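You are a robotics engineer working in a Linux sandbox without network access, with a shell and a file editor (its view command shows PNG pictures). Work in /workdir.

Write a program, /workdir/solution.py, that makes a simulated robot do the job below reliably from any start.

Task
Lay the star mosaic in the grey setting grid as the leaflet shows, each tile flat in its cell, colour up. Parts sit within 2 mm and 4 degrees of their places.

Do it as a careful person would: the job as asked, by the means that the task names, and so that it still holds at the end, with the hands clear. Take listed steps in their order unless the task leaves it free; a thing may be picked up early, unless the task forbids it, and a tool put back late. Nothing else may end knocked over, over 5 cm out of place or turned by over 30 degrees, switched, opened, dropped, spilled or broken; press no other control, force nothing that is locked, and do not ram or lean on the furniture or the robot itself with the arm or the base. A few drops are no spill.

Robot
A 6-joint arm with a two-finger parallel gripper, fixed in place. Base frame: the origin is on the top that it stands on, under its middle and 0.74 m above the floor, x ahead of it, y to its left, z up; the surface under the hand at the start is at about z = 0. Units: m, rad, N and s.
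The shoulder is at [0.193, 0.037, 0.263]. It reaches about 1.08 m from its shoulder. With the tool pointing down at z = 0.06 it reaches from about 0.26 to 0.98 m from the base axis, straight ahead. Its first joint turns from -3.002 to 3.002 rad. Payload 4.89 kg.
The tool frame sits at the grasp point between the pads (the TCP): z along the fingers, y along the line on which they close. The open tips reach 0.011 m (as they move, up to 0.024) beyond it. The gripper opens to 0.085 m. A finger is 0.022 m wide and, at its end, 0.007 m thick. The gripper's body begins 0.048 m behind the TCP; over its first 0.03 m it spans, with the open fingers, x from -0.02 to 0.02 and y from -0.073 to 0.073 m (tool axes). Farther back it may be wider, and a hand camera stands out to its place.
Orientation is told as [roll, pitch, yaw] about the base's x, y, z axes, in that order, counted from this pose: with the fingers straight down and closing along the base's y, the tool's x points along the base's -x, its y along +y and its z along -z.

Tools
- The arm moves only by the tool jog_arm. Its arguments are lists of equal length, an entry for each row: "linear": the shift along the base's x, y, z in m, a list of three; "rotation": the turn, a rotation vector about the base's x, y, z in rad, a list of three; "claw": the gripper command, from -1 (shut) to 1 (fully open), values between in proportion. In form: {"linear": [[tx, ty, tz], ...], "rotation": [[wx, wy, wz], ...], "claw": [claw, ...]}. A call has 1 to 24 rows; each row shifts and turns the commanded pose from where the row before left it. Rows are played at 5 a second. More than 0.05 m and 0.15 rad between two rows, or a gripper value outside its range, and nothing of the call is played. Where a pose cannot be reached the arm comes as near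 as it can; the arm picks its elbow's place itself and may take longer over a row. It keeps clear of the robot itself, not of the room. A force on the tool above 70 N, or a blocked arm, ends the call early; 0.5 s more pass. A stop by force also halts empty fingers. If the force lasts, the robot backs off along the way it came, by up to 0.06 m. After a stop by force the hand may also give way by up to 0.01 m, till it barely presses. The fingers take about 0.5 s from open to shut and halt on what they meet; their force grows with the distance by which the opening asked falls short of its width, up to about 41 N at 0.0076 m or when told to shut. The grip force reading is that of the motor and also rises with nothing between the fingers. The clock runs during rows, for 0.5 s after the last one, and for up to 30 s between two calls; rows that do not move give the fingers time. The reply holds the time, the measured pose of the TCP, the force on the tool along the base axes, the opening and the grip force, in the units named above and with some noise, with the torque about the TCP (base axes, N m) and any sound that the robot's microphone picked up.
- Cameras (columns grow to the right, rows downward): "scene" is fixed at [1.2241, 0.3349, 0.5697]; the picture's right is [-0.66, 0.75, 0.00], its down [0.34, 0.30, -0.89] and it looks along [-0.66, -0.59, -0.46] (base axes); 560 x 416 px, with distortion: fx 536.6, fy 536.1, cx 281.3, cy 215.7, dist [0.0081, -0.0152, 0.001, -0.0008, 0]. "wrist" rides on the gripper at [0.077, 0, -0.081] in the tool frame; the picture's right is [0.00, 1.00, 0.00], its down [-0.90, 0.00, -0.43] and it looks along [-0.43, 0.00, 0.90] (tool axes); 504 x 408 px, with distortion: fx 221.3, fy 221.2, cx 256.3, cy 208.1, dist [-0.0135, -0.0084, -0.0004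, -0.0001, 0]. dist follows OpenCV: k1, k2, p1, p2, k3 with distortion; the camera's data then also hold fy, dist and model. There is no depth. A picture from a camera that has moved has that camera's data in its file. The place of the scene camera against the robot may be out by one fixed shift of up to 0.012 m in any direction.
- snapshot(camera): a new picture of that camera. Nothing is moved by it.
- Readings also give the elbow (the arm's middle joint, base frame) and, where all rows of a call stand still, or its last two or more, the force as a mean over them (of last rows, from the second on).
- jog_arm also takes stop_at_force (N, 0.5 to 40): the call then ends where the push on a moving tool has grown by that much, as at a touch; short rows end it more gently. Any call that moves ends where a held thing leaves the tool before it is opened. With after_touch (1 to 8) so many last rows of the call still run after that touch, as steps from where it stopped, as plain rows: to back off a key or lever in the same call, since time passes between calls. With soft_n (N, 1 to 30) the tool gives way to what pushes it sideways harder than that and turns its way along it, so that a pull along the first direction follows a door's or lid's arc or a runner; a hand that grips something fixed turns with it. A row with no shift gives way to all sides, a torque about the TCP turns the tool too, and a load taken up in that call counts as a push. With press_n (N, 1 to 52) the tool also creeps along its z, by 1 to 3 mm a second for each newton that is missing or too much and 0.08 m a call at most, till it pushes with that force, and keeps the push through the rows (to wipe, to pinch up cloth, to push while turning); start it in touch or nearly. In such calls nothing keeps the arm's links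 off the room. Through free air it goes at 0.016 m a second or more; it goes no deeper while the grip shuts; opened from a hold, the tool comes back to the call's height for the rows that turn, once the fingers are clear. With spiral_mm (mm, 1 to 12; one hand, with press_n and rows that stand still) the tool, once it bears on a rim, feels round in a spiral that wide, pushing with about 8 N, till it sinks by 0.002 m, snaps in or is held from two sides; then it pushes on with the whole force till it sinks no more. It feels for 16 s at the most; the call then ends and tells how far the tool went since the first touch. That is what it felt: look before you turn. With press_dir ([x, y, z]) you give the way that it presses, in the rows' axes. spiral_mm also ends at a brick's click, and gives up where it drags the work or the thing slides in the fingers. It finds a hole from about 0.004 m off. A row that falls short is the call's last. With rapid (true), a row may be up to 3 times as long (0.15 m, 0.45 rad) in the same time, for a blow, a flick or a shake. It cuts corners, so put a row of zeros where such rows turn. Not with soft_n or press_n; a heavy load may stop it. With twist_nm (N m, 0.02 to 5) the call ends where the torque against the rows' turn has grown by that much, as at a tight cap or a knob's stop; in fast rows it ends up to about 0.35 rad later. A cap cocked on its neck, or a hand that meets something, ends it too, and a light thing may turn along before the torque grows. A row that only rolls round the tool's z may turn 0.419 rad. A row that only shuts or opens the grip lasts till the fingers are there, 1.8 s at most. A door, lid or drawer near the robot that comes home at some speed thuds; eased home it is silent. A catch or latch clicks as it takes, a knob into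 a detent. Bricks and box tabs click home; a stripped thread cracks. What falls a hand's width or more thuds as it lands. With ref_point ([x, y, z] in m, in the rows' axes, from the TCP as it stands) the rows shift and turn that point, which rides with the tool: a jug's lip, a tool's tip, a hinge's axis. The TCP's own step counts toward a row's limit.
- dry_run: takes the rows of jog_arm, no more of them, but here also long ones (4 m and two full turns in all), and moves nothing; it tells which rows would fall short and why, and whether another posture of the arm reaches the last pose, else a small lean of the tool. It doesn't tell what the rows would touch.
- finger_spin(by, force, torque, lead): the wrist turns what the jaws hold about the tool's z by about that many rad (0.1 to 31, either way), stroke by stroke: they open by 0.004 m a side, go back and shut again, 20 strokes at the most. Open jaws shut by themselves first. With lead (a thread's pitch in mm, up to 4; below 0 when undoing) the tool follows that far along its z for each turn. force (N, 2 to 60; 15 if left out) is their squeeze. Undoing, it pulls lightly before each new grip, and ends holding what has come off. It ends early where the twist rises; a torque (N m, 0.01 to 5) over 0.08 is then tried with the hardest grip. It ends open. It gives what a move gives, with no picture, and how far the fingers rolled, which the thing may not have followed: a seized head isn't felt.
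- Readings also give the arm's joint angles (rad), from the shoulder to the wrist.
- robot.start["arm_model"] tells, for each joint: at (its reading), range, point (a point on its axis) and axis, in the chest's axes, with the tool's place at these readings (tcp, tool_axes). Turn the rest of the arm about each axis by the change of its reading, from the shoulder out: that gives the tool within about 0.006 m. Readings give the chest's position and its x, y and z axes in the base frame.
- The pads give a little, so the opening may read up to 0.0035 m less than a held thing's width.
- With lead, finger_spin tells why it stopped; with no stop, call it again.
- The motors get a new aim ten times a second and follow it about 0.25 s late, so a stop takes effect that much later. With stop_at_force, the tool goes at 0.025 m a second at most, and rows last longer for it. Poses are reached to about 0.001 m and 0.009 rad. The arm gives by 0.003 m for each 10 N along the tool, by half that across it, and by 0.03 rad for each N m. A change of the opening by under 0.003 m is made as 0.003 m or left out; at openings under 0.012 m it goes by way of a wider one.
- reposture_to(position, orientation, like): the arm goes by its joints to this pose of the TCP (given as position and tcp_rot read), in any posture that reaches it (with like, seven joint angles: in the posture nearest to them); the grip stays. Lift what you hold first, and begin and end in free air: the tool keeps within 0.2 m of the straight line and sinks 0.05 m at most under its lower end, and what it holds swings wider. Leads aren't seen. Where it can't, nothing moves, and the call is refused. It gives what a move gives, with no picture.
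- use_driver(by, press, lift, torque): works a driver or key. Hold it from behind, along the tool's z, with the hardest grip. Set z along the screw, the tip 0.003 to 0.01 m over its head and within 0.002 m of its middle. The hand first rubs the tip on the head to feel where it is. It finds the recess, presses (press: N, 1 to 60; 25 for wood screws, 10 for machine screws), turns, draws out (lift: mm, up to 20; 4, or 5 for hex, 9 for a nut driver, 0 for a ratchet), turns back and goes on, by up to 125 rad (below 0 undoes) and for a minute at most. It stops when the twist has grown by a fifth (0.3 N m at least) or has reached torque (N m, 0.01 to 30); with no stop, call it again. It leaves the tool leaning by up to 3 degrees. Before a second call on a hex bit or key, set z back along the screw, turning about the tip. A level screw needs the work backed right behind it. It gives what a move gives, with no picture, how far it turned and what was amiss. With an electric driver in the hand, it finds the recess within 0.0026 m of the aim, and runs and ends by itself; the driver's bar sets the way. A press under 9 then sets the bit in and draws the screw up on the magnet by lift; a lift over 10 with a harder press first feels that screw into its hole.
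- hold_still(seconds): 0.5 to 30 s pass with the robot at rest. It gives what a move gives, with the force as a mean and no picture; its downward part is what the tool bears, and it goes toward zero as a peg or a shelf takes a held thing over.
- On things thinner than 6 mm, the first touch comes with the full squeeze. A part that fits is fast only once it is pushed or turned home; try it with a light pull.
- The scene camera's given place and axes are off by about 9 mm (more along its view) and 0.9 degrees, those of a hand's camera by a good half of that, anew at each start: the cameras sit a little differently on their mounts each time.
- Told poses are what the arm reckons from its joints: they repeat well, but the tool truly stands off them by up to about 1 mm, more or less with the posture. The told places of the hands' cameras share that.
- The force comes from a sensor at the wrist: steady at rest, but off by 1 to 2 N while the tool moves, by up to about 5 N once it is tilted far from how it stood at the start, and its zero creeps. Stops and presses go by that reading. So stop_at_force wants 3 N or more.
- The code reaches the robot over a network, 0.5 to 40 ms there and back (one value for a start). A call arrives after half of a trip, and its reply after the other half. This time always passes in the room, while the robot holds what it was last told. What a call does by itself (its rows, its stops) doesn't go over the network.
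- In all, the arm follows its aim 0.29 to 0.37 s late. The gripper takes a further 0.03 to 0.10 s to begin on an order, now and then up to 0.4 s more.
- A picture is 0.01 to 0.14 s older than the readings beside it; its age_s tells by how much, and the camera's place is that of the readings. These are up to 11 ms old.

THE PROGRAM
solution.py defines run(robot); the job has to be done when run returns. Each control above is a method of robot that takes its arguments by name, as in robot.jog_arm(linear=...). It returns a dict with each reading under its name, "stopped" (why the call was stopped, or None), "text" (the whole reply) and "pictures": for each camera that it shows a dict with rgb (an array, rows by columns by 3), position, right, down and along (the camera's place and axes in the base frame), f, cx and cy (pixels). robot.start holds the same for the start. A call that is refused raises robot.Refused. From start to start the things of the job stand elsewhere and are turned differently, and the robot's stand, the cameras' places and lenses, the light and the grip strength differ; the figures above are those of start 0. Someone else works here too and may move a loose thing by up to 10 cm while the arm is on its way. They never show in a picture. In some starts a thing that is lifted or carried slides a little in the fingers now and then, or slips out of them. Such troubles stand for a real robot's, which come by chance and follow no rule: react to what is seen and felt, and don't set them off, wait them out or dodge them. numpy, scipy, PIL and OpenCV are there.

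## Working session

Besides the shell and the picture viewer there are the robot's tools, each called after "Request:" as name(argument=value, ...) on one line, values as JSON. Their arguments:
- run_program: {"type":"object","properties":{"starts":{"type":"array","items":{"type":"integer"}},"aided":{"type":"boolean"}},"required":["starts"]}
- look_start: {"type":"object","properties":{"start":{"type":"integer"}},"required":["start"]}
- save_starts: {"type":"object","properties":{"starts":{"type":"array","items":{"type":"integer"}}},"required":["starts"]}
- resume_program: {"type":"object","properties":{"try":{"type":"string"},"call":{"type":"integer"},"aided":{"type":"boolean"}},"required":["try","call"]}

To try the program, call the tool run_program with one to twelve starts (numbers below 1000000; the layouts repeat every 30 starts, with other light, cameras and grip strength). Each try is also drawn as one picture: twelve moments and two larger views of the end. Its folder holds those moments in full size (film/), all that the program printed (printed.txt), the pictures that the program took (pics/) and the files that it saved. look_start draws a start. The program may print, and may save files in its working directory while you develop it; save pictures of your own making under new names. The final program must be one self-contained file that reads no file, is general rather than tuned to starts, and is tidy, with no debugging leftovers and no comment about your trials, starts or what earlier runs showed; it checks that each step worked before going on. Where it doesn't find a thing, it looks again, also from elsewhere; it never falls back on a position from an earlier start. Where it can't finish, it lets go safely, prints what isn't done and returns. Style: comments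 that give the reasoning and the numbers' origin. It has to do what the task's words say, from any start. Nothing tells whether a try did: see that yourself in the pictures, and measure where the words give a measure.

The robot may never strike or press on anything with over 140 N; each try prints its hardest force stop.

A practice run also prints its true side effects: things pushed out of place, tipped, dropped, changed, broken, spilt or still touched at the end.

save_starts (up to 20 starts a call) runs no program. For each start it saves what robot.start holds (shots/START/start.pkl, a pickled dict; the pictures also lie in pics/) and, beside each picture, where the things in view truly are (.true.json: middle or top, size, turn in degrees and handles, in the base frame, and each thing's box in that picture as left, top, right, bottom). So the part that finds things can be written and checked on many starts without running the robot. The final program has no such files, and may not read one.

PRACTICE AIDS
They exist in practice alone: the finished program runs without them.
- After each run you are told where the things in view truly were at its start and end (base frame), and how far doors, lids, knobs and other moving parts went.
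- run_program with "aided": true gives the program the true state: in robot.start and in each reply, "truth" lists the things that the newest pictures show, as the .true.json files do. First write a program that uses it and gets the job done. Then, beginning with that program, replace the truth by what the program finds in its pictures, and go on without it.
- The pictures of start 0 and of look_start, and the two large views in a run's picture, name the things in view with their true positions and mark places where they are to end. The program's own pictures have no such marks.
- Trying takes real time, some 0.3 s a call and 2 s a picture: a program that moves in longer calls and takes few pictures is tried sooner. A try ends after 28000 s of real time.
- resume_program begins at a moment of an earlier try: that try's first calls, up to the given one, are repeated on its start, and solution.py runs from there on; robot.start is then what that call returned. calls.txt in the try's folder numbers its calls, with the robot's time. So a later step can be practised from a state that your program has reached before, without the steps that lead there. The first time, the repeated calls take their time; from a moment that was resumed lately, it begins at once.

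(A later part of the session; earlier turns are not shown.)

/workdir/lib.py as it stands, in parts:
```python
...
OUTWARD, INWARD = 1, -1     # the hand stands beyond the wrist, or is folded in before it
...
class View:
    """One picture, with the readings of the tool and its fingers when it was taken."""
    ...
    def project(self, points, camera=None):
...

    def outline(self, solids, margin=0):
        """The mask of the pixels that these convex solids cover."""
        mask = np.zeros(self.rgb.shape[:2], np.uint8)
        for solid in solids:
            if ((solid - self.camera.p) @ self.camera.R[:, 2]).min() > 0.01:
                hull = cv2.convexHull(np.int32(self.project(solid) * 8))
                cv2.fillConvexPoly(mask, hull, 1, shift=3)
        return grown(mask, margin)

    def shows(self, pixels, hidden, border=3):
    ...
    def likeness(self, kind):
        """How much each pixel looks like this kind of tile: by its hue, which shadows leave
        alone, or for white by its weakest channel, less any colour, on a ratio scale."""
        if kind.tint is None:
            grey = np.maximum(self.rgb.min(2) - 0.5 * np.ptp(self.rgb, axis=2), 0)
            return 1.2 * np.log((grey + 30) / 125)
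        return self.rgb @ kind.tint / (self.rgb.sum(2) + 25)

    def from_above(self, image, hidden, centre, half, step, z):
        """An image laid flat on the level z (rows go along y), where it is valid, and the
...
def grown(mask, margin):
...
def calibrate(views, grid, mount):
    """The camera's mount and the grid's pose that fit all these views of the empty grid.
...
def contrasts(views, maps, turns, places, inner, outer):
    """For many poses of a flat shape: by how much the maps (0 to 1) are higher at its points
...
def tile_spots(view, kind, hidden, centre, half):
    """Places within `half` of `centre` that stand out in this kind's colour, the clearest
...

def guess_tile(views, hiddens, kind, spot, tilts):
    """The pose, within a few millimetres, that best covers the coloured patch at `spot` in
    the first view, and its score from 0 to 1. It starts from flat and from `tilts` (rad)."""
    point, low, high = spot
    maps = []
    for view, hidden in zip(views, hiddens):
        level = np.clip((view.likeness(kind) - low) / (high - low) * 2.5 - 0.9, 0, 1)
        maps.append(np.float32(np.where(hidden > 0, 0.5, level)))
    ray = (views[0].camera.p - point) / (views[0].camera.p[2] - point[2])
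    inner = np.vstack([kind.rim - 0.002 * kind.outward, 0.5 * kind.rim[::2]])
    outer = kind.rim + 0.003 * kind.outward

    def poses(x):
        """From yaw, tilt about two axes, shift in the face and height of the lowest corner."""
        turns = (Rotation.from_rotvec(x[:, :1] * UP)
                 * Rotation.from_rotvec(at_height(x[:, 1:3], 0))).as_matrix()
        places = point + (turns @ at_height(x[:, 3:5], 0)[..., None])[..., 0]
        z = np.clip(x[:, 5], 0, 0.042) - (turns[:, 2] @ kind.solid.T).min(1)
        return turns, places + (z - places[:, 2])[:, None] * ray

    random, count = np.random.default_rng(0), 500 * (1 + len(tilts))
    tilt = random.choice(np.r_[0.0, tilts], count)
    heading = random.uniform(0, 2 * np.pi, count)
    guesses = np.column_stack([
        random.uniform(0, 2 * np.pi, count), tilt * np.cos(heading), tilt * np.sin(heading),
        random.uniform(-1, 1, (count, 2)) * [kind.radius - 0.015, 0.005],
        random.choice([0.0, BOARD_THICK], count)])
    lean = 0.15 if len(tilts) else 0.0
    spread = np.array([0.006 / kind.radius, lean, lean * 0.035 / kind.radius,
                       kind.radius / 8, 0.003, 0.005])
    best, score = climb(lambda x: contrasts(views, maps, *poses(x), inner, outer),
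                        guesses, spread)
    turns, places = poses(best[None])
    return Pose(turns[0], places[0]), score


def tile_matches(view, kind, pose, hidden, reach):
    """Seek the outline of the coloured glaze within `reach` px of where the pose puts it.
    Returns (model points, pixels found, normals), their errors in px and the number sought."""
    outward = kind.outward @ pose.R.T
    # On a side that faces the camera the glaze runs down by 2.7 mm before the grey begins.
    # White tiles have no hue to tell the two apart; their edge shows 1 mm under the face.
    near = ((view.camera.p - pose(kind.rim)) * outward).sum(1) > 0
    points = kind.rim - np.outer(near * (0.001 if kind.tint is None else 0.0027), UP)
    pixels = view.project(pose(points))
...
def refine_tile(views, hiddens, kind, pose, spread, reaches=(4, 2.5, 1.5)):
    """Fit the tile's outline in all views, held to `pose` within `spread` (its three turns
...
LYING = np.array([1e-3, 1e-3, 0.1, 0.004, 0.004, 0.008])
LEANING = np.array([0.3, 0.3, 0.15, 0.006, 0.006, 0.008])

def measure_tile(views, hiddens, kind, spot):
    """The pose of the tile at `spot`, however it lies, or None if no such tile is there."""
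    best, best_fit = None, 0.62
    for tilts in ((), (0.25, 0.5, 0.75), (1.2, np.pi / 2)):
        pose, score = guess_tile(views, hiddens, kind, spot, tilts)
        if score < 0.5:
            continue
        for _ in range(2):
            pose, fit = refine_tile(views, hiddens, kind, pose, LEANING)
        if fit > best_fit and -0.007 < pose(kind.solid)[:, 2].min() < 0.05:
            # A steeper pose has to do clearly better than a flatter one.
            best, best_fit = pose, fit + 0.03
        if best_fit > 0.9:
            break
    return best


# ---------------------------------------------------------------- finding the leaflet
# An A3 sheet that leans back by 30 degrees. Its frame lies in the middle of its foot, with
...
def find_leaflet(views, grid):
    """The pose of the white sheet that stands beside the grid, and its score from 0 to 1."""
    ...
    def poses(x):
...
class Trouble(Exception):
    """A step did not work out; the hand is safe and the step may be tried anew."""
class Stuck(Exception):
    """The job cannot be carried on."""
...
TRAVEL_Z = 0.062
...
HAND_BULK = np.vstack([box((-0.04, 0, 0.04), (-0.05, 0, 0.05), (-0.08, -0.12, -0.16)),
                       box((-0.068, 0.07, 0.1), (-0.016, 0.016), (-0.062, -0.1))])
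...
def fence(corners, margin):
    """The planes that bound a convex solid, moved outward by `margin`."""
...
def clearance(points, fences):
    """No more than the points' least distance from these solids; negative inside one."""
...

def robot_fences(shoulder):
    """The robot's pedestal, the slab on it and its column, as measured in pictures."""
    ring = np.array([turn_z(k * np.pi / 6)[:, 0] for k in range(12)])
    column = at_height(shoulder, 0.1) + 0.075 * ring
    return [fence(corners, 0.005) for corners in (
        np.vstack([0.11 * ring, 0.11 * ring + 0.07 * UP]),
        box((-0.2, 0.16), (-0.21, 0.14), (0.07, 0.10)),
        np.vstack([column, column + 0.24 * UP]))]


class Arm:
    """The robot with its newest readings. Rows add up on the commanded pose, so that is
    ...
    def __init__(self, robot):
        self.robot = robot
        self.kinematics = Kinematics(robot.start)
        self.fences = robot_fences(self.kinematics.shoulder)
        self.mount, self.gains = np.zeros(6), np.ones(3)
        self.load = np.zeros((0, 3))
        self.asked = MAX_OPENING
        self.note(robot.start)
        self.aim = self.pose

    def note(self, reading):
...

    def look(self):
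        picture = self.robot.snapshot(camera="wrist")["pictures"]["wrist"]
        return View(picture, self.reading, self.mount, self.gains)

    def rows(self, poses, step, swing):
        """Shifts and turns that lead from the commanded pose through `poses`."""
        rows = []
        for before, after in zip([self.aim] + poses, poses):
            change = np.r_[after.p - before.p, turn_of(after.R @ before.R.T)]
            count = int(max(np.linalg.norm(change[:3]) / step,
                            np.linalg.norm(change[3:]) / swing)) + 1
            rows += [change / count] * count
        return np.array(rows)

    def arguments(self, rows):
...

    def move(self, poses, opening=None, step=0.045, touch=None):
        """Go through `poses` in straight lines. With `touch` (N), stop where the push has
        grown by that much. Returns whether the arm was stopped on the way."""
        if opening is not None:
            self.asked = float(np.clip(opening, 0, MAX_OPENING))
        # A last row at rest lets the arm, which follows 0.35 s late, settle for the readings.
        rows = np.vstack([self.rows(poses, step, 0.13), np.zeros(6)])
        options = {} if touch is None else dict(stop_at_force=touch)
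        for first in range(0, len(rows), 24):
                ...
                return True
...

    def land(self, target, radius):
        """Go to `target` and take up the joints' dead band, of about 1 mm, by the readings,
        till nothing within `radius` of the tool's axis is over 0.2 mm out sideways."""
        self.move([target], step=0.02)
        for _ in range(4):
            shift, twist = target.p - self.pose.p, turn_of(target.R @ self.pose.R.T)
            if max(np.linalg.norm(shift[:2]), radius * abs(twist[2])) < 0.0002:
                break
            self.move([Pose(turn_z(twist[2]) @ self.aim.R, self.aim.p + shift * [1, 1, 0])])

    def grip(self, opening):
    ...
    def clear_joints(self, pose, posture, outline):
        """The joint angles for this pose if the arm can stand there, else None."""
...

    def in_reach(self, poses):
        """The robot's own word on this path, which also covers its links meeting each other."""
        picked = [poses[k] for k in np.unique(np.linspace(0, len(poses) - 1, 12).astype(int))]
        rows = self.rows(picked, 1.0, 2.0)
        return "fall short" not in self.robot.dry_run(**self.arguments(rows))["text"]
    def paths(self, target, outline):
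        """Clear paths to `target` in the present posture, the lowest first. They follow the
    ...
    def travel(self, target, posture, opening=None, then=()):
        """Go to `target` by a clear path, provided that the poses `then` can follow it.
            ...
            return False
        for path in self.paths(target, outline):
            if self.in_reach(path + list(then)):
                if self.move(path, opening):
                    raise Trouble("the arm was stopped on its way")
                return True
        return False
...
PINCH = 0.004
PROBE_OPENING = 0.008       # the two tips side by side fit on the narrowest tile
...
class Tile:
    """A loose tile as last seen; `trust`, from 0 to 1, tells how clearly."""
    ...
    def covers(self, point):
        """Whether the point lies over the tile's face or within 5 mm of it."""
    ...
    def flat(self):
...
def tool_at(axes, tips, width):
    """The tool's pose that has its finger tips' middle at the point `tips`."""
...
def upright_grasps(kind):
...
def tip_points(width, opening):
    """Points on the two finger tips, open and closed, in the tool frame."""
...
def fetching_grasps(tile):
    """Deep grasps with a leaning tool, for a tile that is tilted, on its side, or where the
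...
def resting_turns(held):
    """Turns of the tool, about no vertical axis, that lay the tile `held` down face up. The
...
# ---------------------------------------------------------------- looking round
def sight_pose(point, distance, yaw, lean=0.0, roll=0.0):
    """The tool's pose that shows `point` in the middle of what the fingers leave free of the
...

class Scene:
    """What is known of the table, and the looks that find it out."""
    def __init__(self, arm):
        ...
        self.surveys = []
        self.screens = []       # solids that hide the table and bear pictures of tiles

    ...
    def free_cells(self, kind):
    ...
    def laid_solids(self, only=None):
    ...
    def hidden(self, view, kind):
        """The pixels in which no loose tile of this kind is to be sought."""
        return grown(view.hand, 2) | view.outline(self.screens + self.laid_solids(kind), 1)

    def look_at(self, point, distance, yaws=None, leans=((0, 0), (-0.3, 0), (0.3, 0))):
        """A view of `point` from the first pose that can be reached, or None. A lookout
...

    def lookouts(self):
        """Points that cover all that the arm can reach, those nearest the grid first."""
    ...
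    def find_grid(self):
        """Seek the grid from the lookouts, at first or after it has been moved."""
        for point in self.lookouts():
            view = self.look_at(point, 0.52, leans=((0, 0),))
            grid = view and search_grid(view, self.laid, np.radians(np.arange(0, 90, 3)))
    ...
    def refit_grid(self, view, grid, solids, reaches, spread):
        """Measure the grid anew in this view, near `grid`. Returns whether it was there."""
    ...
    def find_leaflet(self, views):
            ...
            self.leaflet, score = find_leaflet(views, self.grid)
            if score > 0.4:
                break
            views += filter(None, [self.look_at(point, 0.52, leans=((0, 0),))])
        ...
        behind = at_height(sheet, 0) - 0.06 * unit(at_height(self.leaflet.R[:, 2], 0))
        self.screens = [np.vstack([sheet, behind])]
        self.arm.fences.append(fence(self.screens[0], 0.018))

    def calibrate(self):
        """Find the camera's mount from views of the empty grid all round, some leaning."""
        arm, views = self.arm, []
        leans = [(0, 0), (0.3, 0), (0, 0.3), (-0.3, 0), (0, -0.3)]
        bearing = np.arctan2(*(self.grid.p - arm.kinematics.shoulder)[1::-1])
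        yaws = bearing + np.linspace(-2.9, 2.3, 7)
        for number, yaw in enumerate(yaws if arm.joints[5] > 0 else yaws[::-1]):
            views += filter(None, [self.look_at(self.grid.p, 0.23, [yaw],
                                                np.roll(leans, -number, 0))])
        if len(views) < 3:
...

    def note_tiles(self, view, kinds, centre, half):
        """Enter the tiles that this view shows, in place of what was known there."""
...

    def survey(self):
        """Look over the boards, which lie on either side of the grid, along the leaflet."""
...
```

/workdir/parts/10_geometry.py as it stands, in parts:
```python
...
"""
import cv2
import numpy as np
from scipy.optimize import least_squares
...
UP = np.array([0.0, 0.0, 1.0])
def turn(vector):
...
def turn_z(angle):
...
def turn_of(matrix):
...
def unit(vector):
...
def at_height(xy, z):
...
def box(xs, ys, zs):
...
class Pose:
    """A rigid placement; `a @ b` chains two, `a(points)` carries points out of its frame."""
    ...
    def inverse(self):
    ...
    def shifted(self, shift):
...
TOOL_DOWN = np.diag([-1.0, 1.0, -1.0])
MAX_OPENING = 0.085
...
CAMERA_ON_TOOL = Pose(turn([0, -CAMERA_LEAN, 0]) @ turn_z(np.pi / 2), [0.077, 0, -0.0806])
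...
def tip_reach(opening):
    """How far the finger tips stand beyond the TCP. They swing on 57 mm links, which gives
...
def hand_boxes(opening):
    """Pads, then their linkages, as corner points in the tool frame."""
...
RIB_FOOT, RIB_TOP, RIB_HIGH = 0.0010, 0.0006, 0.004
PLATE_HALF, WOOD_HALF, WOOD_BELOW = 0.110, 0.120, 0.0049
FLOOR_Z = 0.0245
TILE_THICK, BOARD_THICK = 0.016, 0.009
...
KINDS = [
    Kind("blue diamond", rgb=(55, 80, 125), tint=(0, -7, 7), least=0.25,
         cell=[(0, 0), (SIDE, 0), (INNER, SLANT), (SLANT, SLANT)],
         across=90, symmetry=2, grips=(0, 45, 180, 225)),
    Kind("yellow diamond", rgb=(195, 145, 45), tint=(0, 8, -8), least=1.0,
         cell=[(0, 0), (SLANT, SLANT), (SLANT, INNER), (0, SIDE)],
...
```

```bash
cd /workdir && python3 - <<'E'
p='parts/30_view.py'; s=open(p).read()
s=s.replace("self.rgb.min(2) - 0.5 * np.ptp(self.rgb, axis=2)","self.rgb.min(2) - np.ptp(self.rgb, axis=2)")
open(p,'w').write(s)

p='parts/50_arm.py'; s=open(p).read()
s=s.replace('''    """The robot's pedestal, the slab on it and its column, as measured in pictures."""''','''    """The robot's pedestal, the slab on it, its column and the pole behind that, as measured
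    in pictures."""''')
s=s.replace('''        np.vstack([column, column + 0.24 * UP]))]''','''        np.vstack([column, column + 0.24 * UP]),
        box((-0.16, -0.07), (-0.19, -0.1), (0.1, 1.5)))]''')
i=s.index('    def move(self'); j=s.index('    def land(')
s=s[:i]+'''    def play(self, rows, target, opening, **options):
        """Returns whether the arm was stopped, or fell short, on its way to `target`."""
        if opening is not None:
            self.asked = float(np.clip(opening, 0, MAX_OPENING))
        # A last row at rest lets the arm, which follows 0.35 s late, settle for the readings.
        rows = np.vstack([rows, np.zeros(6)])
        for first in range(0, len(rows), 24):
            self.note(self.robot.jog_arm(**self.arguments(rows[first:first + 24]), **options))
            if self.reading["stopped"]:
                break
        stopped = bool(self.reading["stopped"]) or np.linalg.norm(target.p - self.pose.p) > 0.005
        self.aim = self.pose if stopped else target
        return stopped

    def move(self, poses, opening=None, step=0.045):
        """Go through `poses` in straight lines."""
        if self.play(self.rows([self.aim] + poses, step), poses[-1], opening):
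            raise Trouble(f"the arm did not get through: {self.reading['stopped']}")

    def feel(self, target, opening=None, slow=0.012):
        """Go to `target`, the last `slow` of the way in 2 mm rows, which stop gently.
        Returns whether it touched something, with 4 N, twice the sensor's error in motion."""
        way = target.p - self.aim.p
        near = target.shifted(-unit(way) * min(slow, np.linalg.norm(way)))
        rows = np.vstack([self.rows([self.aim, near], 0.02), self.rows([near, target], 0.002)])
        return self.play(rows, target, opening, stop_at_force=4)

'''+s[j:]
s=s.replace('''    def rows(self, poses, step, swing):
        """Shifts and turns that lead from the commanded pose through `poses`."""
        rows = []
        for before, after in zip([self.aim] + poses, poses):''','''    def rows(self, poses, step, swing=0.13):
        """Shifts and turns, no larger than `step` and `swing`, that lead through `poses`."""
        rows = []
        for before, after in zip(poses, poses[1:]):''')
s=s.replace("rows = self.rows(picked, 1.0, 2.0)","rows = self.rows([self.aim] + picked, 1.0, 2.0)")
s=s.replace('''        for path in self.paths(target, outline):
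            if self.in_reach(path + list(then)):
                if self.move(path, opening):
                    raise Trouble("the arm was stopped on its way")
                return True''','''        for path in itertools.islice(self.paths(target, outline), 2):
            if self.in_reach(path, then):
                self.move(path, opening)
                return True''')
s=s.replace('''    def in_reach(self, poses):''','''    def in_reach(self, path, then):''').replace("picked = [poses[k] for k in np.unique(np.linspace(0, len(poses) - 1, 12).astype(int))]","picked = [path[k] for k in np.unique(np.linspace(0, len(path) - 1, 12).astype(int))]").replace("[self.aim] + picked, 1.0","[self.aim, *picked, *then], 1.0")
s=s.replace('''        self.move([target], step=0.02)
        for _ in range(4):
            shift, twist = target.p - self.pose.p, turn_of(target.R @ self.pose.R.T)
            if max(np.linalg.norm(shift[:2]), radius * abs(twist[2])) < 0.0002:
                break
''','''        for _ in range(4):
            shift, twist = target.p - self.pose.p, turn_of(target.R @ self.pose.R.T)
            print("   land", np.round(shift * 1000, 2), np.round(twist * 1000, 1))  #DEV
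            if max(np.linalg.norm(shift[:2]), radius * abs(twist[2])) < 0.00025:
                break
''').replace('''    def land(self, target, radius):
        """Go to `target` and take up the joints' dead band, of about 1 mm, by the readings,
        till nothing within `radius` of the tool's axis is over 0.2 mm out sideways."""''','''    def centre(self, target, radius):
        """Take up the joints' dead band, of about 1 mm, by the readings, till nothing within
        `radius` of the tool's axis is over a quarter of a millimetre beside `target`."""''')
open(p,'w').write(s)
p='parts/10_geometry.py'; s=open(p).read()
s=s.replace('"""\nimport cv2','"""\nimport itertools\n\nimport cv2')
open(p,'w').write(s)

p='parts/45_tiles.py'; s=open(p).read()
i=s.index('def guess_tile'); j=s.index('def tile_matches')
g=s[i:j]
g=g.replace("def guess_tile(views, hiddens, kind, spot, tilts):","def guess_tile(view, hidden, kind, spot, tilts, highest):")
g=g.replace('''coloured patch at `spot` in
    the first view, and its score from 0 to 1. It starts from flat and from `tilts` (rad)."""''','''coloured patch at `spot`,
    and its score from 0 to 1. It starts from `tilts` (rad), resting no higher than `highest`."""''')
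g=g.replace('''    maps = []
    for view, hidden in zip(views, hiddens):
        level = np.clip((view.likeness(kind) - low) / (high - low) * 2.5 - 0.9, 0, 1)
        maps.append(np.float32(np.where(hidden > 0, 0.5, level)))
    ray = (views[0].camera.p - point) / (views[0].camera.p[2] - point[2])''','''    level = np.clip((view.likeness(kind) - low) / (high - low) * 2.5 - 0.9, 0, 1)
    level = np.float32(np.where(hidden > 0, 0.5, level))''')
g=g.replace("np.clip(x[:, 5], 0, 0.042)","np.clip(x[:, 5], 0, highest)").replace("places + (z - places[:, 2])[:, None] * ray","places + (z - places[:, 2])[:, None] * view.rise(point)")
g=g.replace("500 * (1 + len(tilts))","600 * len(tilts)").replace("np.r_[0.0, tilts]","tilts").replace("random.choice([0.0, BOARD_THICK], count)","random.uniform(-0.005, highest + 0.005, count)").replace("0.15 if len(tilts) else 0.0","0.15 if max(tilts) else 0.0")
g=g.replace("contrasts(views, maps, *poses","contrasts([view], [level], *poses")
s=s[:i]+g+s[j:]
i=s.index('def measure_tile'); j=s.index('# ---------------------------------------------------------------- finding the leaflet')
s=s[:i]+'''def measure_tile(views, hiddens, kind, spot, highest):
    """The pose of the tile at `spot` in the last view, however it lies, and the number of
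    the views that show its face. The pose is None if no such tile is there."""
    best, best_fit = (None, 0), 0.6
    for tilts in ((0.0,), (0.25, 0.5, 0.75), (1.2, np.pi / 2)):
        pose, score = guess_tile(views[-1], hiddens[-1], kind, spot, tilts, highest)
        if score < 0.5:
            continue
        pose, fit = refine_tile(views[-1:], hiddens[-1:], kind, pose, LEANING)
        facing = [(view, hidden) for view, hidden in zip(views, hiddens) if view.faces(pose)]
        if facing:
            pose, fit = refine_tile(*zip(*facing), kind, pose, LEANING)
        print("   try", tilts, "%.2f %.2f" % (score, fit), len(facing), "tilt %.0f" % np.degrees(pose.tilt), "low %.1f" % (1000 * pose(kind.solid)[:, 2].min()))  #DEV
        if facing and fit > best_fit and -0.006 < pose(kind.solid)[:, 2].min() < highest + 0.006:
            # A steeper pose has to do clearly better than a flatter one.
            best, best_fit = (pose, len(facing)), fit + 0.03
        if best_fit > 0.88:
            break
    return best


'''+s[j:]
open(p,'w').write(s)
p='parts/30_view.py'; s=open(p).read()
s=s.replace('''    def outline(self, solids''','''    def rise(self, point):
        """The shift that raises `point` by one unit along the camera's ray through it."""
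        return (self.camera.p - point) / (self.camera.p[2] - point[2])

    def faces(self, pose):
        return unit(self.camera.p - pose.p) @ pose.R[:, 2] > 0.3

    def outline(self, solids''')
open(p,'w').write(s)

p='parts/70_scene.py'; s=open(p).read()
i=s.index('def sight_pose'); j=s.index('class Scene')
s=s[:i]+'''# Leans of the tool for a look, as turns about the line from the robot's column and across it.
# A negative turn across the line points the tool outward, which adds to the reach.
LEANS = [(0, 0), (0, -0.3), (0, 0.3), (0.3, 0), (-0.3, 0),
         (0, -0.6), (0, 0.6), (0.6, 0), (-0.6, 0), (0.45, 0.45), (-0.45, 0.45)]
HIGH_LOOK = 0.52            # from this far the whole hand stays above the leaflet's top


def sight_pose(point, distance, axes):
    """The tool's pose that shows `point` in the middle of what the fingers leave free of the
    picture, 0.25 rad from the tool's axis."""
    sight = distance * np.array([-np.sin(0.25), 0, np.cos(0.25)])
    return Pose(axes, point - axes @ (sight + CAMERA_ON_TOOL.p))


'''+s[j:]
i=s.index('    def look_at'); j=s.index('    def lookouts')
s=s[:i]+'''    def look_at(self, point, distance, yaws=None, leans=LEANS, wanted=None):
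        """A view of `point` from the first pose that can be reached and whose line of sight,
        back from the point, is `wanted`; or None."""
        arm = self.arm
        if yaws is None:
            now = np.arctan2(-arm.aim.R[1, 0], -arm.aim.R[0, 0])
            yaws = now + np.radians([0, 45, -45, 90, -90, 135, -135, 180])
        opening = None if len(arm.load) else MAX_OPENING
        outline = arm.outline(arm.opening)
        for lean, yaw in itertools.product(leans, yaws):
            axes = turn(turn_z(arm.bearing(point)) @ at_height(lean, 0)) @ turn_z(yaw) @ TOOL_DOWN
            pose = sight_pose(point, distance, axes)
            if pose(outline)[:, 2].min() < TRAVEL_Z:
                continue
            if wanted and not wanted(unit(pose(CAMERA_ON_TOOL.p) - point)):
                continue
            if any(arm.travel(pose, posture, opening) for posture in {arm.posture, OUTWARD}):
                return arm.look()
        return None

'''+s[j:]
s=s.replace("for posture in {arm.posture, OUTWARD})","for posture in dict.fromkeys((arm.posture, OUTWARD)))")
s=s.replace("self.look_at(point, 0.52, leans=((0, 0),))","self.look_at(point, HIGH_LOOK, leans=LEANS[:2])")
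s=s.replace('''        leans = [(0, 0), (0.3, 0), (0, 0.3), (-0.3, 0), (0, -0.3)]
        bearing = np.arctan2(*(self.grid.p - arm.kinematics.shoulder)[1::-1])
        yaws = bearing + np.linspace(-2.9, 2.3, 7)''','''        yaws = arm.bearing(self.grid.p) + np.linspace(-2.9, 2.3, 7)''').replace("np.roll(leans, -number, 0)","np.roll(LEANS[:5], -number, 0)")
s=s.replace("if score > 0.4:\n                break","if score > 0.36:\n                break")
i=s.index('    def note_tiles'); j=s.index('    def survey')
s=s[:i]+'''    def over_grid(self, point, margin=0.0):
        return np.abs(self.grid.inverse()(point)[:2]).max() < WOOD_HALF + margin

    def highest_rest(self, point):
        """The highest level on which a loose tile can rest at this point."""
        return FLOOR_Z + TILE_THICK if self.over_grid(point, 0.04) else BOARD_THICK

    def spots(self, view, hidden, kind, centre, half):
        """The patches of this colour that are seen steeply enough and are within reach."""
        spots = [spot for spot in tile_spots(view, kind, hidden, centre, half)
                 if np.linalg.norm(view.rise(spot[0])) < 2.2 and np.linalg.norm(spot[0]) < 1.2]
        if kind.tint is None:
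            # The floor of the grid is grey, but a white tile on it is a third brighter.
            level = view.likeness(kind)
            floor = view.project(self.grid(np.array([cell.p * [1, 1, 0] for cell in KINDS[3].cells])))
            columns, rows = np.int32(floor[view.shows(floor, hidden)]).T
            least = np.median(level[rows, columns]) + 0.15 if len(rows) else np.inf
            spots = [spot for spot in spots if spot[2] > least or not self.over_grid(spot[0])]
        return spots

    def enter(self, tile):
        """Put a tile on the list, in place of what was known less surely of the same one."""
        known = [other for other in self.tiles if other.kind is tile.kind and other is not tile
                 and (other.covers(tile.pose.p) or tile.covers(other.pose.p))]
        if all(tile.trust >= other.trust for other in known):
            tile.failures = max(other.failures for other in known + [tile])
            self.tiles = [other for other in self.tiles if other not in known + [tile]] + [tile]

    def note_tiles(self, view, kinds, centre, half):
        """Enter the tiles that this view shows, taking them all as flat for now."""
        for kind in kinds:
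            hidden, found = self.hidden(view, kind), []
            for spot in self.spots(view, hidden, kind, centre, half):
                point, low, high = spot
                if any(tile.covers(point) for tile in found):
                    continue
                pose, score = guess_tile(view, hidden, kind, spot, (0.0,), self.highest_rest(point))
                pose, fit = refine_tile([view], [hidden], kind, pose, LYING / 2, (2, 1.5))
                if score > 0.35:
                    found.append(Tile(kind, pose, score * (0.2 + 0.7 * fit) * min(1, (high - low) / 0.6)))
                    self.enter(found[-1])

    def measure(self, tile, views):
        """Measure the tile in the last view and as many before it as show it. If it has been
        moved, take the nearest of its kind. Returns the number of views that agree on it."""
        kind = tile.kind
        hiddens = [self.hidden(view, kind) for view in views]
        spots = self.spots(views[-1], hiddens[-1], kind, tile.pose.p, 0.16)
        others = [other for other in self.tiles if other.kind is kind and other is not tile]
        spots = [spot for spot in spots
                 if tile.covers(spot[0]) or not any(other.covers(spot[0]) for other in others)]
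        for spot in sorted(spots, key=lambda spot: np.linalg.norm(spot[0] - tile.pose.p))[:3]:
            pose, count = measure_tile(views, hiddens, kind, spot, self.highest_rest(spot[0]))
            if count:
                tile.pose, tile.trust = pose, 1.0
                self.enter(tile)
                return count
        return 0

'''+s[j:]
s=s.replace("return grown(view.hand, 2) | view.outline(self.screens + self.laid_solids(kind), 1)","return grown(view.hand, 2) | view.outline(self.screens + self.laid_solids(kind), 1)")
s=s.replace('''        self.screens = []       # solids that hide the table and bear pictures of tiles''','''        self.screens = robot_solids(arm.kinematics.shoulder)[:3]   # they hide the table''')
s=s.replace('''        self.screens = [np.vstack([sheet, behind])]
        self.arm.fences.append(fence(self.screens[0], 0.018))''','''        self.screens.append(np.vstack([sheet, behind]))
        self.arm.fences.append(fence(self.screens[-1], 0.018))''')
open(p,'w').write(s)

p='parts/50_arm.py'; s=open(p).read()
s=s.replace("def robot_fences(shoulder):","def robot_solids(shoulder):")
s=s.replace('''    return [fence(corners, 0.005) for corners in (
        np.vstack([0.11 * ring, 0.11 * ring + 0.07 * UP]),
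        box((-0.2, 0.16), (-0.21, 0.14), (0.07, 0.10)),
        np.vstack([column, column + 0.24 * UP]),
        box((-0.16, -0.07), (-0.19, -0.1), (0.1, 1.5)))]''','''    return [np.vstack([0.11 * ring, 0.11 * ring + 0.07 * UP]),
            box((-0.2, 0.16), (-0.21, 0.14), (0.07, 0.10)),
            np.vstack([column, column + 0.24 * UP]),
            box((-0.16, -0.07), (-0.19, -0.1), (0.1, 1.5))]''')
s=s.replace("self.fences = robot_fences(self.kinematics.shoulder)","self.fences = [fence(solid, 0.005) for solid in robot_solids(self.kinematics.shoulder)]")
s=s.replace('''    def look(self):''','''    def bearing(self, point):
        return np.arctan2(*(point - self.kinematics.shoulder)[1::-1])

    def look(self):''')
open(p,'w').write(s)
E
cat > parts/80_job.py <<'E'


# ---------------------------------------------------------------- the job
STAND_OFF = 0.065           # from here the camera has the whole tile ahead of the fingers
HOVER = TILE_THICK + 0.005  # a tile this far over its seat clears its neighbours


class Job:
    """Picks the tiles and sets them. `kind`, `grasp` and `held` tell what is in the hand."""

    def __init__(self, robot):
        self.arm = Arm(robot)
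        self.scene = Scene(self.arm)
        self.kind = self.grasp = self.held = None

    def prepare(self, start):
        arm, scene = self.arm, self.scene
        views = [View(start["pictures"]["scene"], start),
                 View(start["pictures"]["wrist"], start, arm.mount)]
        arm.move([Pose(arm.pose.R, at_height(arm.pose.p, max(arm.pose.p[2], 0.38)))])
        views.append(scene.find_grid())
        scene.find_leaflet(views)
        scene.calibrate()
        self.gauge_fingers()
        scene.survey()
        print("mount", np.round(arm.mount, 4), np.round(scene.grid.p, 4), np.round(turn_of(scene.grid.R), 4))  #DEV
        print([[round(float(t.trust), 2) for t in scene.tiles if t.kind is k] for k in KINDS])  #DEV

    def gauge_fingers(self):
        """Views alone leave the camera's height over the finger tips unsure by a millimetre.
        Settle it by both seeing and touching the floor of a square cell."""
        arm, scene = self.arm, self.scene
        for cell, grip in itertools.product(KINDS[3].cells, KINDS[3].grips):
            floor = Pose((cell @ grip.frame).R, at_height(cell.p, 0))
            tool = scene.grid @ floor @ tool_at(TOOL_DOWN, np.zeros(3), PROBE_OPENING)
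            if not arm.travel(tool.shifted(0.045 * UP), OUTWARD, PROBE_OPENING, [tool]):
                continue
            if scene.refit_grid(arm.look(), scene.grid, [], (3, 2, 1.5), 0.003):
                error = self.feel_level(scene.grid @ floor) - (scene.grid @ floor).p[2]
                print("gauge %.2f" % (1000 * error))  #DEV
                arm.mount[3:] -= error * CAMERA_ON_TOOL.R[2]
                scene.grid = scene.grid.shifted(error * UP)
                arm.move([tool.shifted(0.045 * UP)])
                return
        raise Stuck("the floor of the grid cannot be touched")

    def feel_level(self, face):
        """The height at which the closed finger tips meet the level face at this pose."""
        arm = self.arm
        tool = face @ tool_at(TOOL_DOWN, np.zeros(3), PROBE_OPENING)
        if np.linalg.norm((tool.p - arm.aim.p)[:2]) > 0.001:
            arm.move([Pose(tool.R, at_height(tool.p, arm.aim.p[2]))], PROBE_OPENING)
        if not arm.feel(tool.shifted(-0.005 * UP), PROBE_OPENING):
            raise Trouble("nothing is to be felt where the picture showed something")
        return arm.pose.p[2] - tip_reach(PROBE_OPENING)

    # ------------------------------------------------------------ picking
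    def settings(self, kind, held, width):
        """The ways to set a tile that is held so, by the arm's model, the handiest first:
        (number of the cell, the tile's pose in the grid's frame, the arm's posture)."""
        arm, ways = self.arm, []
        outline = np.vstack([arm.outline(width), held(kind.solid)])
        for index, same, posture in itertools.product(self.scene.free_cells(kind), kind.alike,
                                                      (OUTWARD, INWARD)):
            seat = kind.cells[index] @ same
            tool = self.scene.grid @ seat @ held.inverse()
            joints = [arm.clear_joints(pose, posture, outline)
                      for pose in (tool, tool.shifted(0.04 * UP))]
            if joints[0] is not None and joints[1] is not None:
                cost = 10 * (posture != arm.posture) + abs(joints[0][5] - arm.joints[5])
                ways.append((cost, index, seat, posture))
        return [way[1:] for way in sorted(ways, key=lambda way: way[0])]

    def plans(self, tile):
        """Grasps and postures for this tile, the best first."""
        arm, kind = self.arm, tile.kind
        if tile.flat:
            grasps = [grasp for grasp in upright_grasps(kind)
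                      if self.settings(kind, grasp.held, grasp.width)]
            grasps.sort(key=lambda grasp: -np.trace((tile.pose @ grasp.tool).R @ arm.aim.R.T))
            for posture, grasp in itertools.product((arm.posture, -arm.posture), grasps):
                yield grasp, posture
        for grasp in sorted(fetching_grasps(tile), key=lambda grasp: grasp.cost):
            yield grasp, OUTWARD

    def stand_over(self, tile):
        """Go to where the best grasp that is free and in reach begins. Returns it, or None."""
        arm = self.arm
        clutter = self.scene.clutter(tile)
        for grasp, posture in self.plans(tile):
            tool = tile.pose @ grasp.tool
            fingers = tool(tip_points(grasp.width, grasp.opening))
            rest = tool(np.vstack(hand_boxes(grasp.opening)[2:] + [HAND_BULK]))
            if clearance(np.vstack([fingers, rest]), clutter) < 0 or rest[:, 2].min() < 0.014:
                continue
            if arm.travel(tool.shifted(-STAND_OFF * tool.R[:, 2]), posture, grasp.opening, [tool]):
                return grasp
        return None

    def study(self, tile):
        """Look at the tile from close by till its pose is sure: once if it lies flat, else
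        from two sides. Returns the last view, or None if there is no such tile."""
        arm, scene, views = self.arm, self.scene, []
        view = arm.look() if self.stand_over(tile) else scene.look_at(tile.pose.p, 0.2)
        while view and len(views) < 5:
            views.append(view)
            expected = tile.pose.p
            count = scene.measure(tile, views[-3:])
            if count and np.linalg.norm(tile.pose.p - expected) > 0.03:
                views, wanted = views[-1:], None
            elif count >= 2 or (count and tile.flat):
                return view
            else:
                # A tile that shows no face may stand on its side, facing any way.
                taken = np.array([unit(view.camera.p - tile.pose.p) for view in views])
                def wanted(sight):
                    if count:
                        return (taken @ sight).max() < 0.92 and sight @ tile.pose.R[:, 2] > 0.45
                    return (taken @ sight).max() < 0.75
            view = scene.look_at(tile.pose.p, 0.2, wanted=wanted)
        return None

    def pick(self, tile, view):
        """Take the tile that `view` showed and lift it. Returns whether a grasp was found."""
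        arm, scene, kind = self.arm, self.scene, tile.kind
        if tile.flat:
            tile.pose = levelled(tile.pose)
        grasp = self.stand_over(tile)
        if grasp is None:
            return False
        start = arm.aim
        if grasp.upright:
            face = Pose((tile.pose @ grasp.tool).R @ TOOL_DOWN, tile.pose.p)
            error = self.feel_level(face) - tile.pose.p[2]
            print("  felt %.1f top %.1f" % (1000 * error, 1000 * (tile.pose.p[2] + error)))  #DEV
            if abs(error) > 0.0045:
                raise Trouble(f"the {kind.name} is not at the height at which it was seen")
            tile.pose = tile.pose.shifted(error * view.rise(tile.pose.p))
            arm.move([(tile.pose @ grasp.tool).shifted((PINCH + 0.004) * UP)], grasp.opening)
        tool = tile.pose @ grasp.tool
        if arm.feel(tool, slow=0.009 if grasp.upright else 0.02):
            raise Trouble(f"a finger met something beside the {kind.name}")
        if grasp.upright and abs(arm.pose.p[2] - tool.p[2]) > 0.0005:
            arm.move([arm.aim.shifted((tool.p[2] - arm.pose.p[2]) * UP)])
        # Asking for 9 mm less than the width gives the full squeeze.
        arm.grip(grasp.width - 0.009)
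        print("  grip", grasp.upright, "cost %.2f" % grasp.cost, arm.opening, arm.reading["grip_force"], np.round(1000 * (tool.inverse() @ arm.pose).p, 1), "tilt %.0f" % np.degrees(tool.tilt))  #DEV
        if abs(arm.opening - grasp.width) > (0.002 if grasp.upright else 0.005):
            raise Trouble(f"the fingers did not close on the sides of the {kind.name}")
        # The pads centre the tile between them; along them it stays where it was.
        missed = (arm.pose.inverse() @ tile.pose).p - grasp.tool.inverse().p
        self.kind, self.grasp = kind, grasp
        self.hold(grasp.held.shifted(missed * [1, 0, 1]))
        self.carried = tile
        scene.tiles.remove(tile)
        arm.move([arm.aim.shifted(0.004 * UP), start], step=0.02)
        self.check_grip()
        return True

    def hold(self, held):
        self.held = held
        self.arm.load = np.zeros((0, 3)) if held is None else held(self.kind.solid)

    def gripping(self):
        return self.arm.opening > self.arm.asked + 0.003 and self.arm.reading["grip_force"] > 8

    def check_grip(self):
        if not self.gripping():
            raise Trouble(f"the {self.kind.name} has slipped out of the fingers")

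    def let_go(self):
        self.arm.grip(self.arm.opening + 0.006)
        self.hold(None)

    # ------------------------------------------------------------ setting
    def measure_held(self, view):
        """Measure the tile in the hand. Returns whether it is still held well for setting."""
        kind, hidden = self.kind, grown(view.hand, 2)
        pose = view.tool @ self.held
        # Touch gave its height in the fingers and the pads give its turn.
        tight = np.array([0.005, 0.005, 0.008, 0.0015, 0.0015, 0.0002])
        firm, firm_fit = refine_tile([view], [hidden], kind, pose, tight, (5, 2.5, 1.5))
        loose, loose_fit = refine_tile([view], [hidden], kind, firm, LEANING / 3, (5, 2.5, 1.5))
        d, e = pose.inverse() @ firm, firm.inverse() @ loose  #DEV
        print("  held fit %.2f" % firm_fit, np.round(d.p * 1000, 2), "%.1f" % (1000 * turn_of(d.R)[2]), "loose %.2f" % loose_fit, np.round(e.p * 1000, 1), np.round(np.degrees(turn_of(e.R)), 1))  #DEV
        self.hold(view.tool.inverse() @ firm)
        return firm_fit > 0.6 and loose_fit < firm_fit + 0.15

    def set_down(self):
        """Set the held tile into a free cell. Returns the cell's number, or None if the
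        tile, as it is held, cannot be set."""
        arm, scene, kind = self.arm, self.scene, self.kind
        for index, seat, posture in self.settings(kind, self.held, self.grasp.width):
            tool = scene.grid @ seat @ self.held.inverse()
            if arm.travel(tool.shifted(HOVER * UP), posture, None, [tool]):
                break
        else:
            return None
        self.check_grip()
        view = arm.look()
        if not self.measure_held(view):
            return None
        before = scene.grid @ seat  #DEV
        if not scene.refit_grid(view, scene.grid, [view.tool(arm.load)], (5, 2.5, 1.5), 0.003):
            raise Trouble("the grid is not where it was")
        print("  cell", index, posture, np.round(1000 * ((scene.grid @ seat).p - before.p), 2))  #DEV
        tool = scene.grid @ seat @ self.held.inverse()
        # Only the turn about the vertical is corrected: a tilt would move other joints.
        tool = Pose(turn_z(turn_of(tool.R @ view.tool.R.T)[2]) @ view.tool.R, tool.p)
        tool = tool.shifted((scene.grid @ seat).p - tool(self.held.p))
        tool = tool.shifted(getattr(self, "inject", 0))  #DEV
        arm.move([Pose(tool.R @ view.tool.R.T @ arm.aim.R, tool.p + (HOVER - 0.003) * UP + arm.aim.p - view.tool.p)])
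        touched = False
        for height in (0.007, -0.001):
            arm.centre(tool, kind.radius)
            touched = arm.feel(arm.aim.shifted((tool.p[2] + height - arm.pose.p[2]) * UP))
            if touched:
                break
        self.check_grip()
        print("  stop", touched, np.round(1000 * (arm.pose.p - tool.p), 2), arm.force)  #DEV
        if arm.pose.p[2] - tool.p[2] > PINCH + 0.0025:
            raise Trouble(f"the {kind.name} does not go down into its cell")
        self.let_go()
        return index

    def seat(self, kind, index):
        arm, scene = self.arm, self.scene
        cell = scene.cell(kind, index)
        arm.move([arm.aim.shifted((cell.p[2] + 0.012 + tip_reach(PROBE_OPENING) - arm.pose.p[2]) * UP)])
        raised = self.feel_level(Pose(arm.aim.R @ TOOL_DOWN, cell.p)) - cell.p[2]
        arm.move([arm.aim.shifted(0.055 * UP)], 0.06)
        view = arm.look()
        scene.laid.append((kind, index))
        scene.refit_grid(view, scene.grid, [], (3, 2, 1.5), 0.002)
        cell = scene.cell(kind, index)
        pose, fit = refine_tile([view], [grown(view.hand, 2)], kind, cell, np.array([1e-3, 1e-3, .03, .002, .002, 1e-4]))
        d = cell.inverse() @ pose
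        print("  SEAT raised %.1f fit %.2f" % (1000 * raised, fit), np.round(1000 * d.p[:2], 2), "%.1f deg" % np.degrees(turn_of(d.R)[2]), "BAD" * int(raised > .001))

    # ------------------------------------------------------------ parking
    def park(self):
        """Lay the held tile down flat on a free spot from which it can be taken upright."""
        arm, scene, kind = self.arm, self.scene, self.kind
        axes = resting_turns(self.held)
        for point in scene.free_spots(kind, arm.pose.p)[:12]:
            now = turn_of(arm.aim.R @ axes.T)[2]
            for yaw in now + np.radians([0, 45, -45, 90, -90, 135, -135, 180]):
                tool = Pose(turn_z(yaw) @ axes, np.zeros(3))
                solid = tool(arm.load)
                tool = tool.shifted(point - at_height(solid.mean(0), solid[:, 2].min()))
                outline = tool(arm.outline(arm.opening + 0.006))
                if clearance(outline, scene.clutter(None)) < 0:
                    continue
                if not arm.travel(tool.shifted(TRAVEL_Z * UP), arm.posture, None, [tool]):
                    continue
                self.check_grip()
                touched = arm.feel(tool.shifted(-0.005 * UP), slow=0.022)
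                self.check_grip()
                print("  park", np.round(point, 3), touched, "%.1f" % (1000 * (arm.pose.p[2] - tool.p[2])))  #DEV
                if not touched or arm.pose.p[2] > tool.p[2] + BOARD_THICK + 0.006:
                    arm.move([tool.shifted(TRAVEL_Z * UP)])
                    break
                tile = self.carried
                tile.pose = levelled(arm.pose @ self.held)
                self.let_go()
                arm.grip(arm.opening + 0.008)
                arm.move([arm.aim.shifted(-STAND_OFF * arm.aim.R[:, 2])], step=0.02)
                scene.enter(tile)
                return
        raise Trouble(f"there is no place to put the {kind.name} down")

    # ------------------------------------------------------------ the whole
    def choose(self, kind):
        scene = self.scene
        tiles = [tile for tile in scene.tiles if tile.kind is kind]
        if not tiles:
            for point in scene.lookouts():
                view = scene.look_at(point, 0.4)
                if view:
                    scene.note_tiles(view, [kind], point, 0.35)
                tiles = [tile for tile in scene.tiles if tile.kind is kind]
                if tiles:
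                    break
            else:
                raise Stuck(f"no further {kind.name} is to be found")
        return max(tiles, key=lambda tile: tile.trust - 0.15 * tile.failures)

    def lay_one(self, kind):
        tile = self.choose(kind)
        print("%s at %s t=%.0f" % (kind.name, np.round(tile.pose.p, 3), self.arm.reading["t"]))  #DEV
        view = self.study(tile)
        if view is None:
            self.scene.tiles.remove(tile)
            return
        tile.failures += 1
        if not self.pick(tile, view):
            raise Trouble(f"a {kind.name} cannot be reached")
        tile.failures -= 1
        index = self.set_down() if self.grasp.upright else None
        if index is None:
            self.park()
        else:
            self.seat(kind, index)

    def recover(self):
        """Make the hand free and clear again, and look for a tile that it has lost."""
        arm, scene = self.arm, self.scene
        lost = self.held is not None and not self.gripping()
        if lost:
            self.hold(None)
        place = at_height(arm.pose.p, 0.02)
        arm.move([arm.aim], None if self.held else arm.opening + 0.006)
        low = arm.aim(arm.outline(arm.opening))[:, 2].min()
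        if low < TRAVEL_Z:
            arm.move([arm.aim.shifted((TRAVEL_Z - low) * arm.aim.R[:, 2] / arm.aim.R[2, 2])], step=0.02)
        if self.held:
            self.park()
        elif lost:
            view = scene.look_at(place, 0.3)
            if view:
                scene.note_tiles(view, [self.kind], place, 0.3)

    def lay_all(self):
        for kind in KINDS:
            for _ in range(14):
                if not self.scene.free_cells(kind):
                    break
                try:
                    self.lay_one(kind)
                except Trouble as trouble:
                    print("TROUBLE", trouble)
                    self.recover()


def run(robot):
    job = Job(robot)
    job.prepare(robot.start)
    job.lay_all()
E
cat >> parts/70_scene.py <<'E'

    def clutter(self, but):
        """Fences round the grid and round every tile that is surely there, `but` one."""
        base = self.grid(box((-WOOD_HALF, WOOD_HALF), (-WOOD_HALF, WOOD_HALF), (-FLOOR_Z, RIB_HIGH)))
        tiles = [tile.solid for tile in self.tiles if tile is not but and tile.trust > 0.5]
        return [fence(solid, 0.001) for solid in [base] + self.laid_solids() + tiles]

    def free_spots(self, kind, start):
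        """Points of the table or a board with room for such a tile and the fingers, well
        within upright reach, ordered by the detour between `start` and the grid."""
        step, spots = 0.005, []
        for view in self.surveys:
            hidden = view.hand | view.outline(self.screens, 4)
            rgb, valid, world = view.from_above(cv2.GaussianBlur(view.rgb, (0, 0), 1.5), hidden,
                                                self.grid.p, 0.5, step, 0.0)
            # Table and wood are brown, unlike the floor of the room; any edge shows in the hue.
            hue = rgb / (rgb.sum(2, keepdims=True) + 25)
            uneven = cv2.morphologyEx(hue, cv2.MORPH_GRADIENT, np.ones((3, 3))).max(2) > 0.02
            free = valid & ~uneven & (hue[..., 0] - hue[..., 1] > 0.035)
            for tile in self.tiles:
                free &= np.linalg.norm((world - tile.pose.p)[..., :2], axis=2) > (
                    tile.kind.radius if tile.trust > 0.3 else 0)
            free &= np.abs(self.grid.inverse()(world)[..., :2]).max(2) > WOOD_HALF
            room = cv2.distanceTransform(np.pad(np.uint8(free), 1), cv2.DIST_L2, 5)[1:-1, 1:-1]
            reach = np.linalg.norm((world - self.arm.kinematics.shoulder)[..., :2], axis=2)
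            good = (room * step > kind.radius + 0.015) & (reach > 0.36) & (reach < 0.82)
            spots += list(world[::5, ::5][good[::5, ::5]])
        return sorted(spots, key=lambda point: np.linalg.norm(point - start)
                      + 1.2 * np.linalg.norm(point - self.grid.p))
E
cat >> parts/60_grasps.py <<'E'


def levelled(pose):
    """The nearest pose that lies flat."""
    axis = np.cross(pose.R[:, 2], UP)
    angle = np.arctan2(np.linalg.norm(axis), pose.R[2, 2])
    return Pose(turn(unit(axis) * angle) @ pose.R, pose.p)
E
cat > build.sh <<'E'
# build.sh [experiment file]: lib.py = the parts; solution.py = parts + experiment + recorder
cd /workdir; cat parts/[0-9]*.py > lib.py
cat lib.py $1 dev_record.py > solution.py
E
sh build.sh; python3 -m pyflakes lib.py 2>&1 | head; python3 -c "import solution"
```

```text
python3.13: No module named pyflakes
```

Request:
run_program(starts=[30])

```text
start 30: the program crashed; ended at 1069 s after 734 calls; force stops 0; side effects: mosaic green is still touched; picture: runs/014_start30/film.png
truly, at the start (base frame, m): mosaic setting grid middle [0.484, -0.338, 0.014], turned -179.0 degrees; diamond tile middle [0.686, -0.26, 0.017], turned 58.0 degrees; diamond tile middle [0.758, -0.48, 0.017], turned 177.0 degrees; diamond tile middle [0.822, -0.375, 0.017], turned -179.0 degrees; diamond tile middle [0.903, -0.395, 0.017], turned -90.0 degrees; diamond tile middle [0.694, -0.48, 0.017], turned -178.0 degrees; diamond tile middle [0.758, -0.375, 0.017], turned 177.0 degrees; diamond tile middle [0.839, -0.463, 0.017], turned 86.0 degrees; diamond tile middle [0.94, -0.332, 0.014], turned 91.0 degrees; triangle tile middle [0.788, -0.206, 0.008], turned 92.0 degrees; triangle tile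 middle [0.763, -0.274, 0.017], turned 177.0 degrees; triangle tile middle [0.694, -0.337, 0.017], turned 80.0 degrees; triangle tile middle [0.878, -0.208, 0.011], turned -3.0 degrees; square tile middle [0.103, -0.283, 0.017], turned 50.0 degrees; square tile middle [0.177, -0.275, 0.017], turned 177.0 degrees; square tile middle [0.243, -0.275, 0.017], turned -179.0 degrees
truly, at the end (base frame, m): mosaic setting grid middle [0.484, -0.338, 0.014], turned -179.0 degrees; diamond tile middle [0.501, -0.377, 0.032], turned 24.0 degrees; diamond tile middle [0.446, -0.355, 0.032], turned 114.0 degrees; diamond tile middle [0.466, -0.299, 0.032], turned -156.0 degrees; diamond tile middle [0.522, -0.321, 0.032], turned -66.0 degrees; diamond tile middle [0.469, -0.378, 0.032], turned 159.0 degrees; diamond tile middle [0.523, -0.354, 0.032], turned -111.0 degrees; diamond tile middle [0.499, -0.299, 0.032], turned 159.0 degrees; diamond tile middle [0.443, -0.323, 0.032], turned 69.0 degrees; triangle tile middle [0.483, -0.275, 0.032], turned 92.0 degrees; triangle tile middle [0.763, -0.274, 0.017], turned 177.0 degrees; triangle tile middle [0.694, -0.337, 0.017], turned 80.0 degrees; triangle tile middle [0.677, -0.164, 0.008], turned -4.0 degrees; square tile middle [0.538, -0.282, 0.032], turned 1.0 degrees; square tile middle [0.426, -0.284, 0.032], turned -179.0 degrees; square tile middle [0.43, -0.395, 0.032], turned -179.0 degrees
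.1 top 24.8
  grip True cost 0.00 0.0432 19.6 [-0.1  0.3  0.3] tilt 0
  held fit 0.74 [ 0.73 -0.12  0.07] 0.2 loose 0.93 [-0.7  0.1  0.8] [-0.5 -0.6 -0.3]
  park [ 0.458 -0.163  0.   ] True -0.1
red square at [ 0.458 -0.163  0.016] t=1007
   try (0.0,) 1.00 0.90 1 tilt 1 low 1.8
  felt -2.5 top 15.9
  grip True cost 0.00 0.0428 20.0 [ 0.5  0.3 -0.2] tilt 0
  held fit 0.88 [ 0.   -0.39  0.04] 0.8 loose 0.96 [0.2 0.6 0.8] [ 0.1  0.7 -0.1]
  cell 1 1 [ 0.56 -0.27  0.53]
   land [ -0.49   0.23 -17.57] [ 0.7  2.4 -6. ]
   land [  0.21  -0.67 -17.47] [0.7 2.4 5. ]
   land [ -0.69   0.13 -17.27] [-1.3  2.4  5. ]
   land [  0.21   0.83 -17.27] [-1.3  2.4 -4. ]
   land [ 0.01 -0.37 -7.47] [ 0.7  2.4 -4. ]
   land [ 0.01 -0.47 -7.17] [-1.3  2.4  5. ]
   land [ 0.01 -0.37 -6.97] [-0.3  2.4 -4. ]
   land [ 0.31  0.83 -7.47] [-0.3  2.4 -4. ]
  stop True [ 0.59 -0.03  2.17] [-0.5  0.3  0.3]
  SEAT raised -1.8 fit 0.91 [-0.71  0.77] 0.2 deg 
green bar at [ 0.247 -0.4    0.018] t=1043
   try (0.0,) 1.00 0.84 1 tilt 0 low 8.7
   try (0.25, 0.5, 0.75) 1.00 0.88 1 tilt 5 low 8.5
   try (0.0,) 1.00 0.88 2 tilt 3 low 8.9
  felt -0.6 top 24.8
  grip True cost 0.00 0.0179 21.5 [ 0.4 -0.2 -0.4] tilt 0
  held fit 0.63 [0.07 0.05 0.06] -2.7 loose 0.82 [0.2 0.1 2. ] [-0.7  0.8 -0.1]
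TROUBLE there is no place to put the green bar down
Traceback (most recent call last):
  File "solution.py", line 1649, in lay_all
    self.lay_one(kind)
    ~~~~~~~~~~~~^^^^^^
  File "solution.py", line 1621, in lay_one
    self.park()
    ~~~~~~~~~^^
  File "solution.py", line 1590, in park
    raise Trouble(f"there is no place to put the {kind.name} down")
<run_path>.Trouble: there is no place to put the green bar down

During handling of the above exception, another exception occurred:

Traceback (most recent call last):
  File "solution.py", line 1690, in run
    _run(rec)
    ~~~~^^^^^
  File "solution.py", line 1658, in run
    job.lay_all()
    ~~~~~~~~~~~^^
  File "solution.py", line 1652, in lay_all
    self.recover()
    ~~~~~~~~~~~~^^
  File "solution.py", line 1637, in recover
    self.park()
    ~~~~~~~~~^^
  File "solution.py", line 1590, in park
    raise Trouble(f"there is no place to put the {kind.name} down")
<run_path>.Trouble: there is no place to put the green bar down
```

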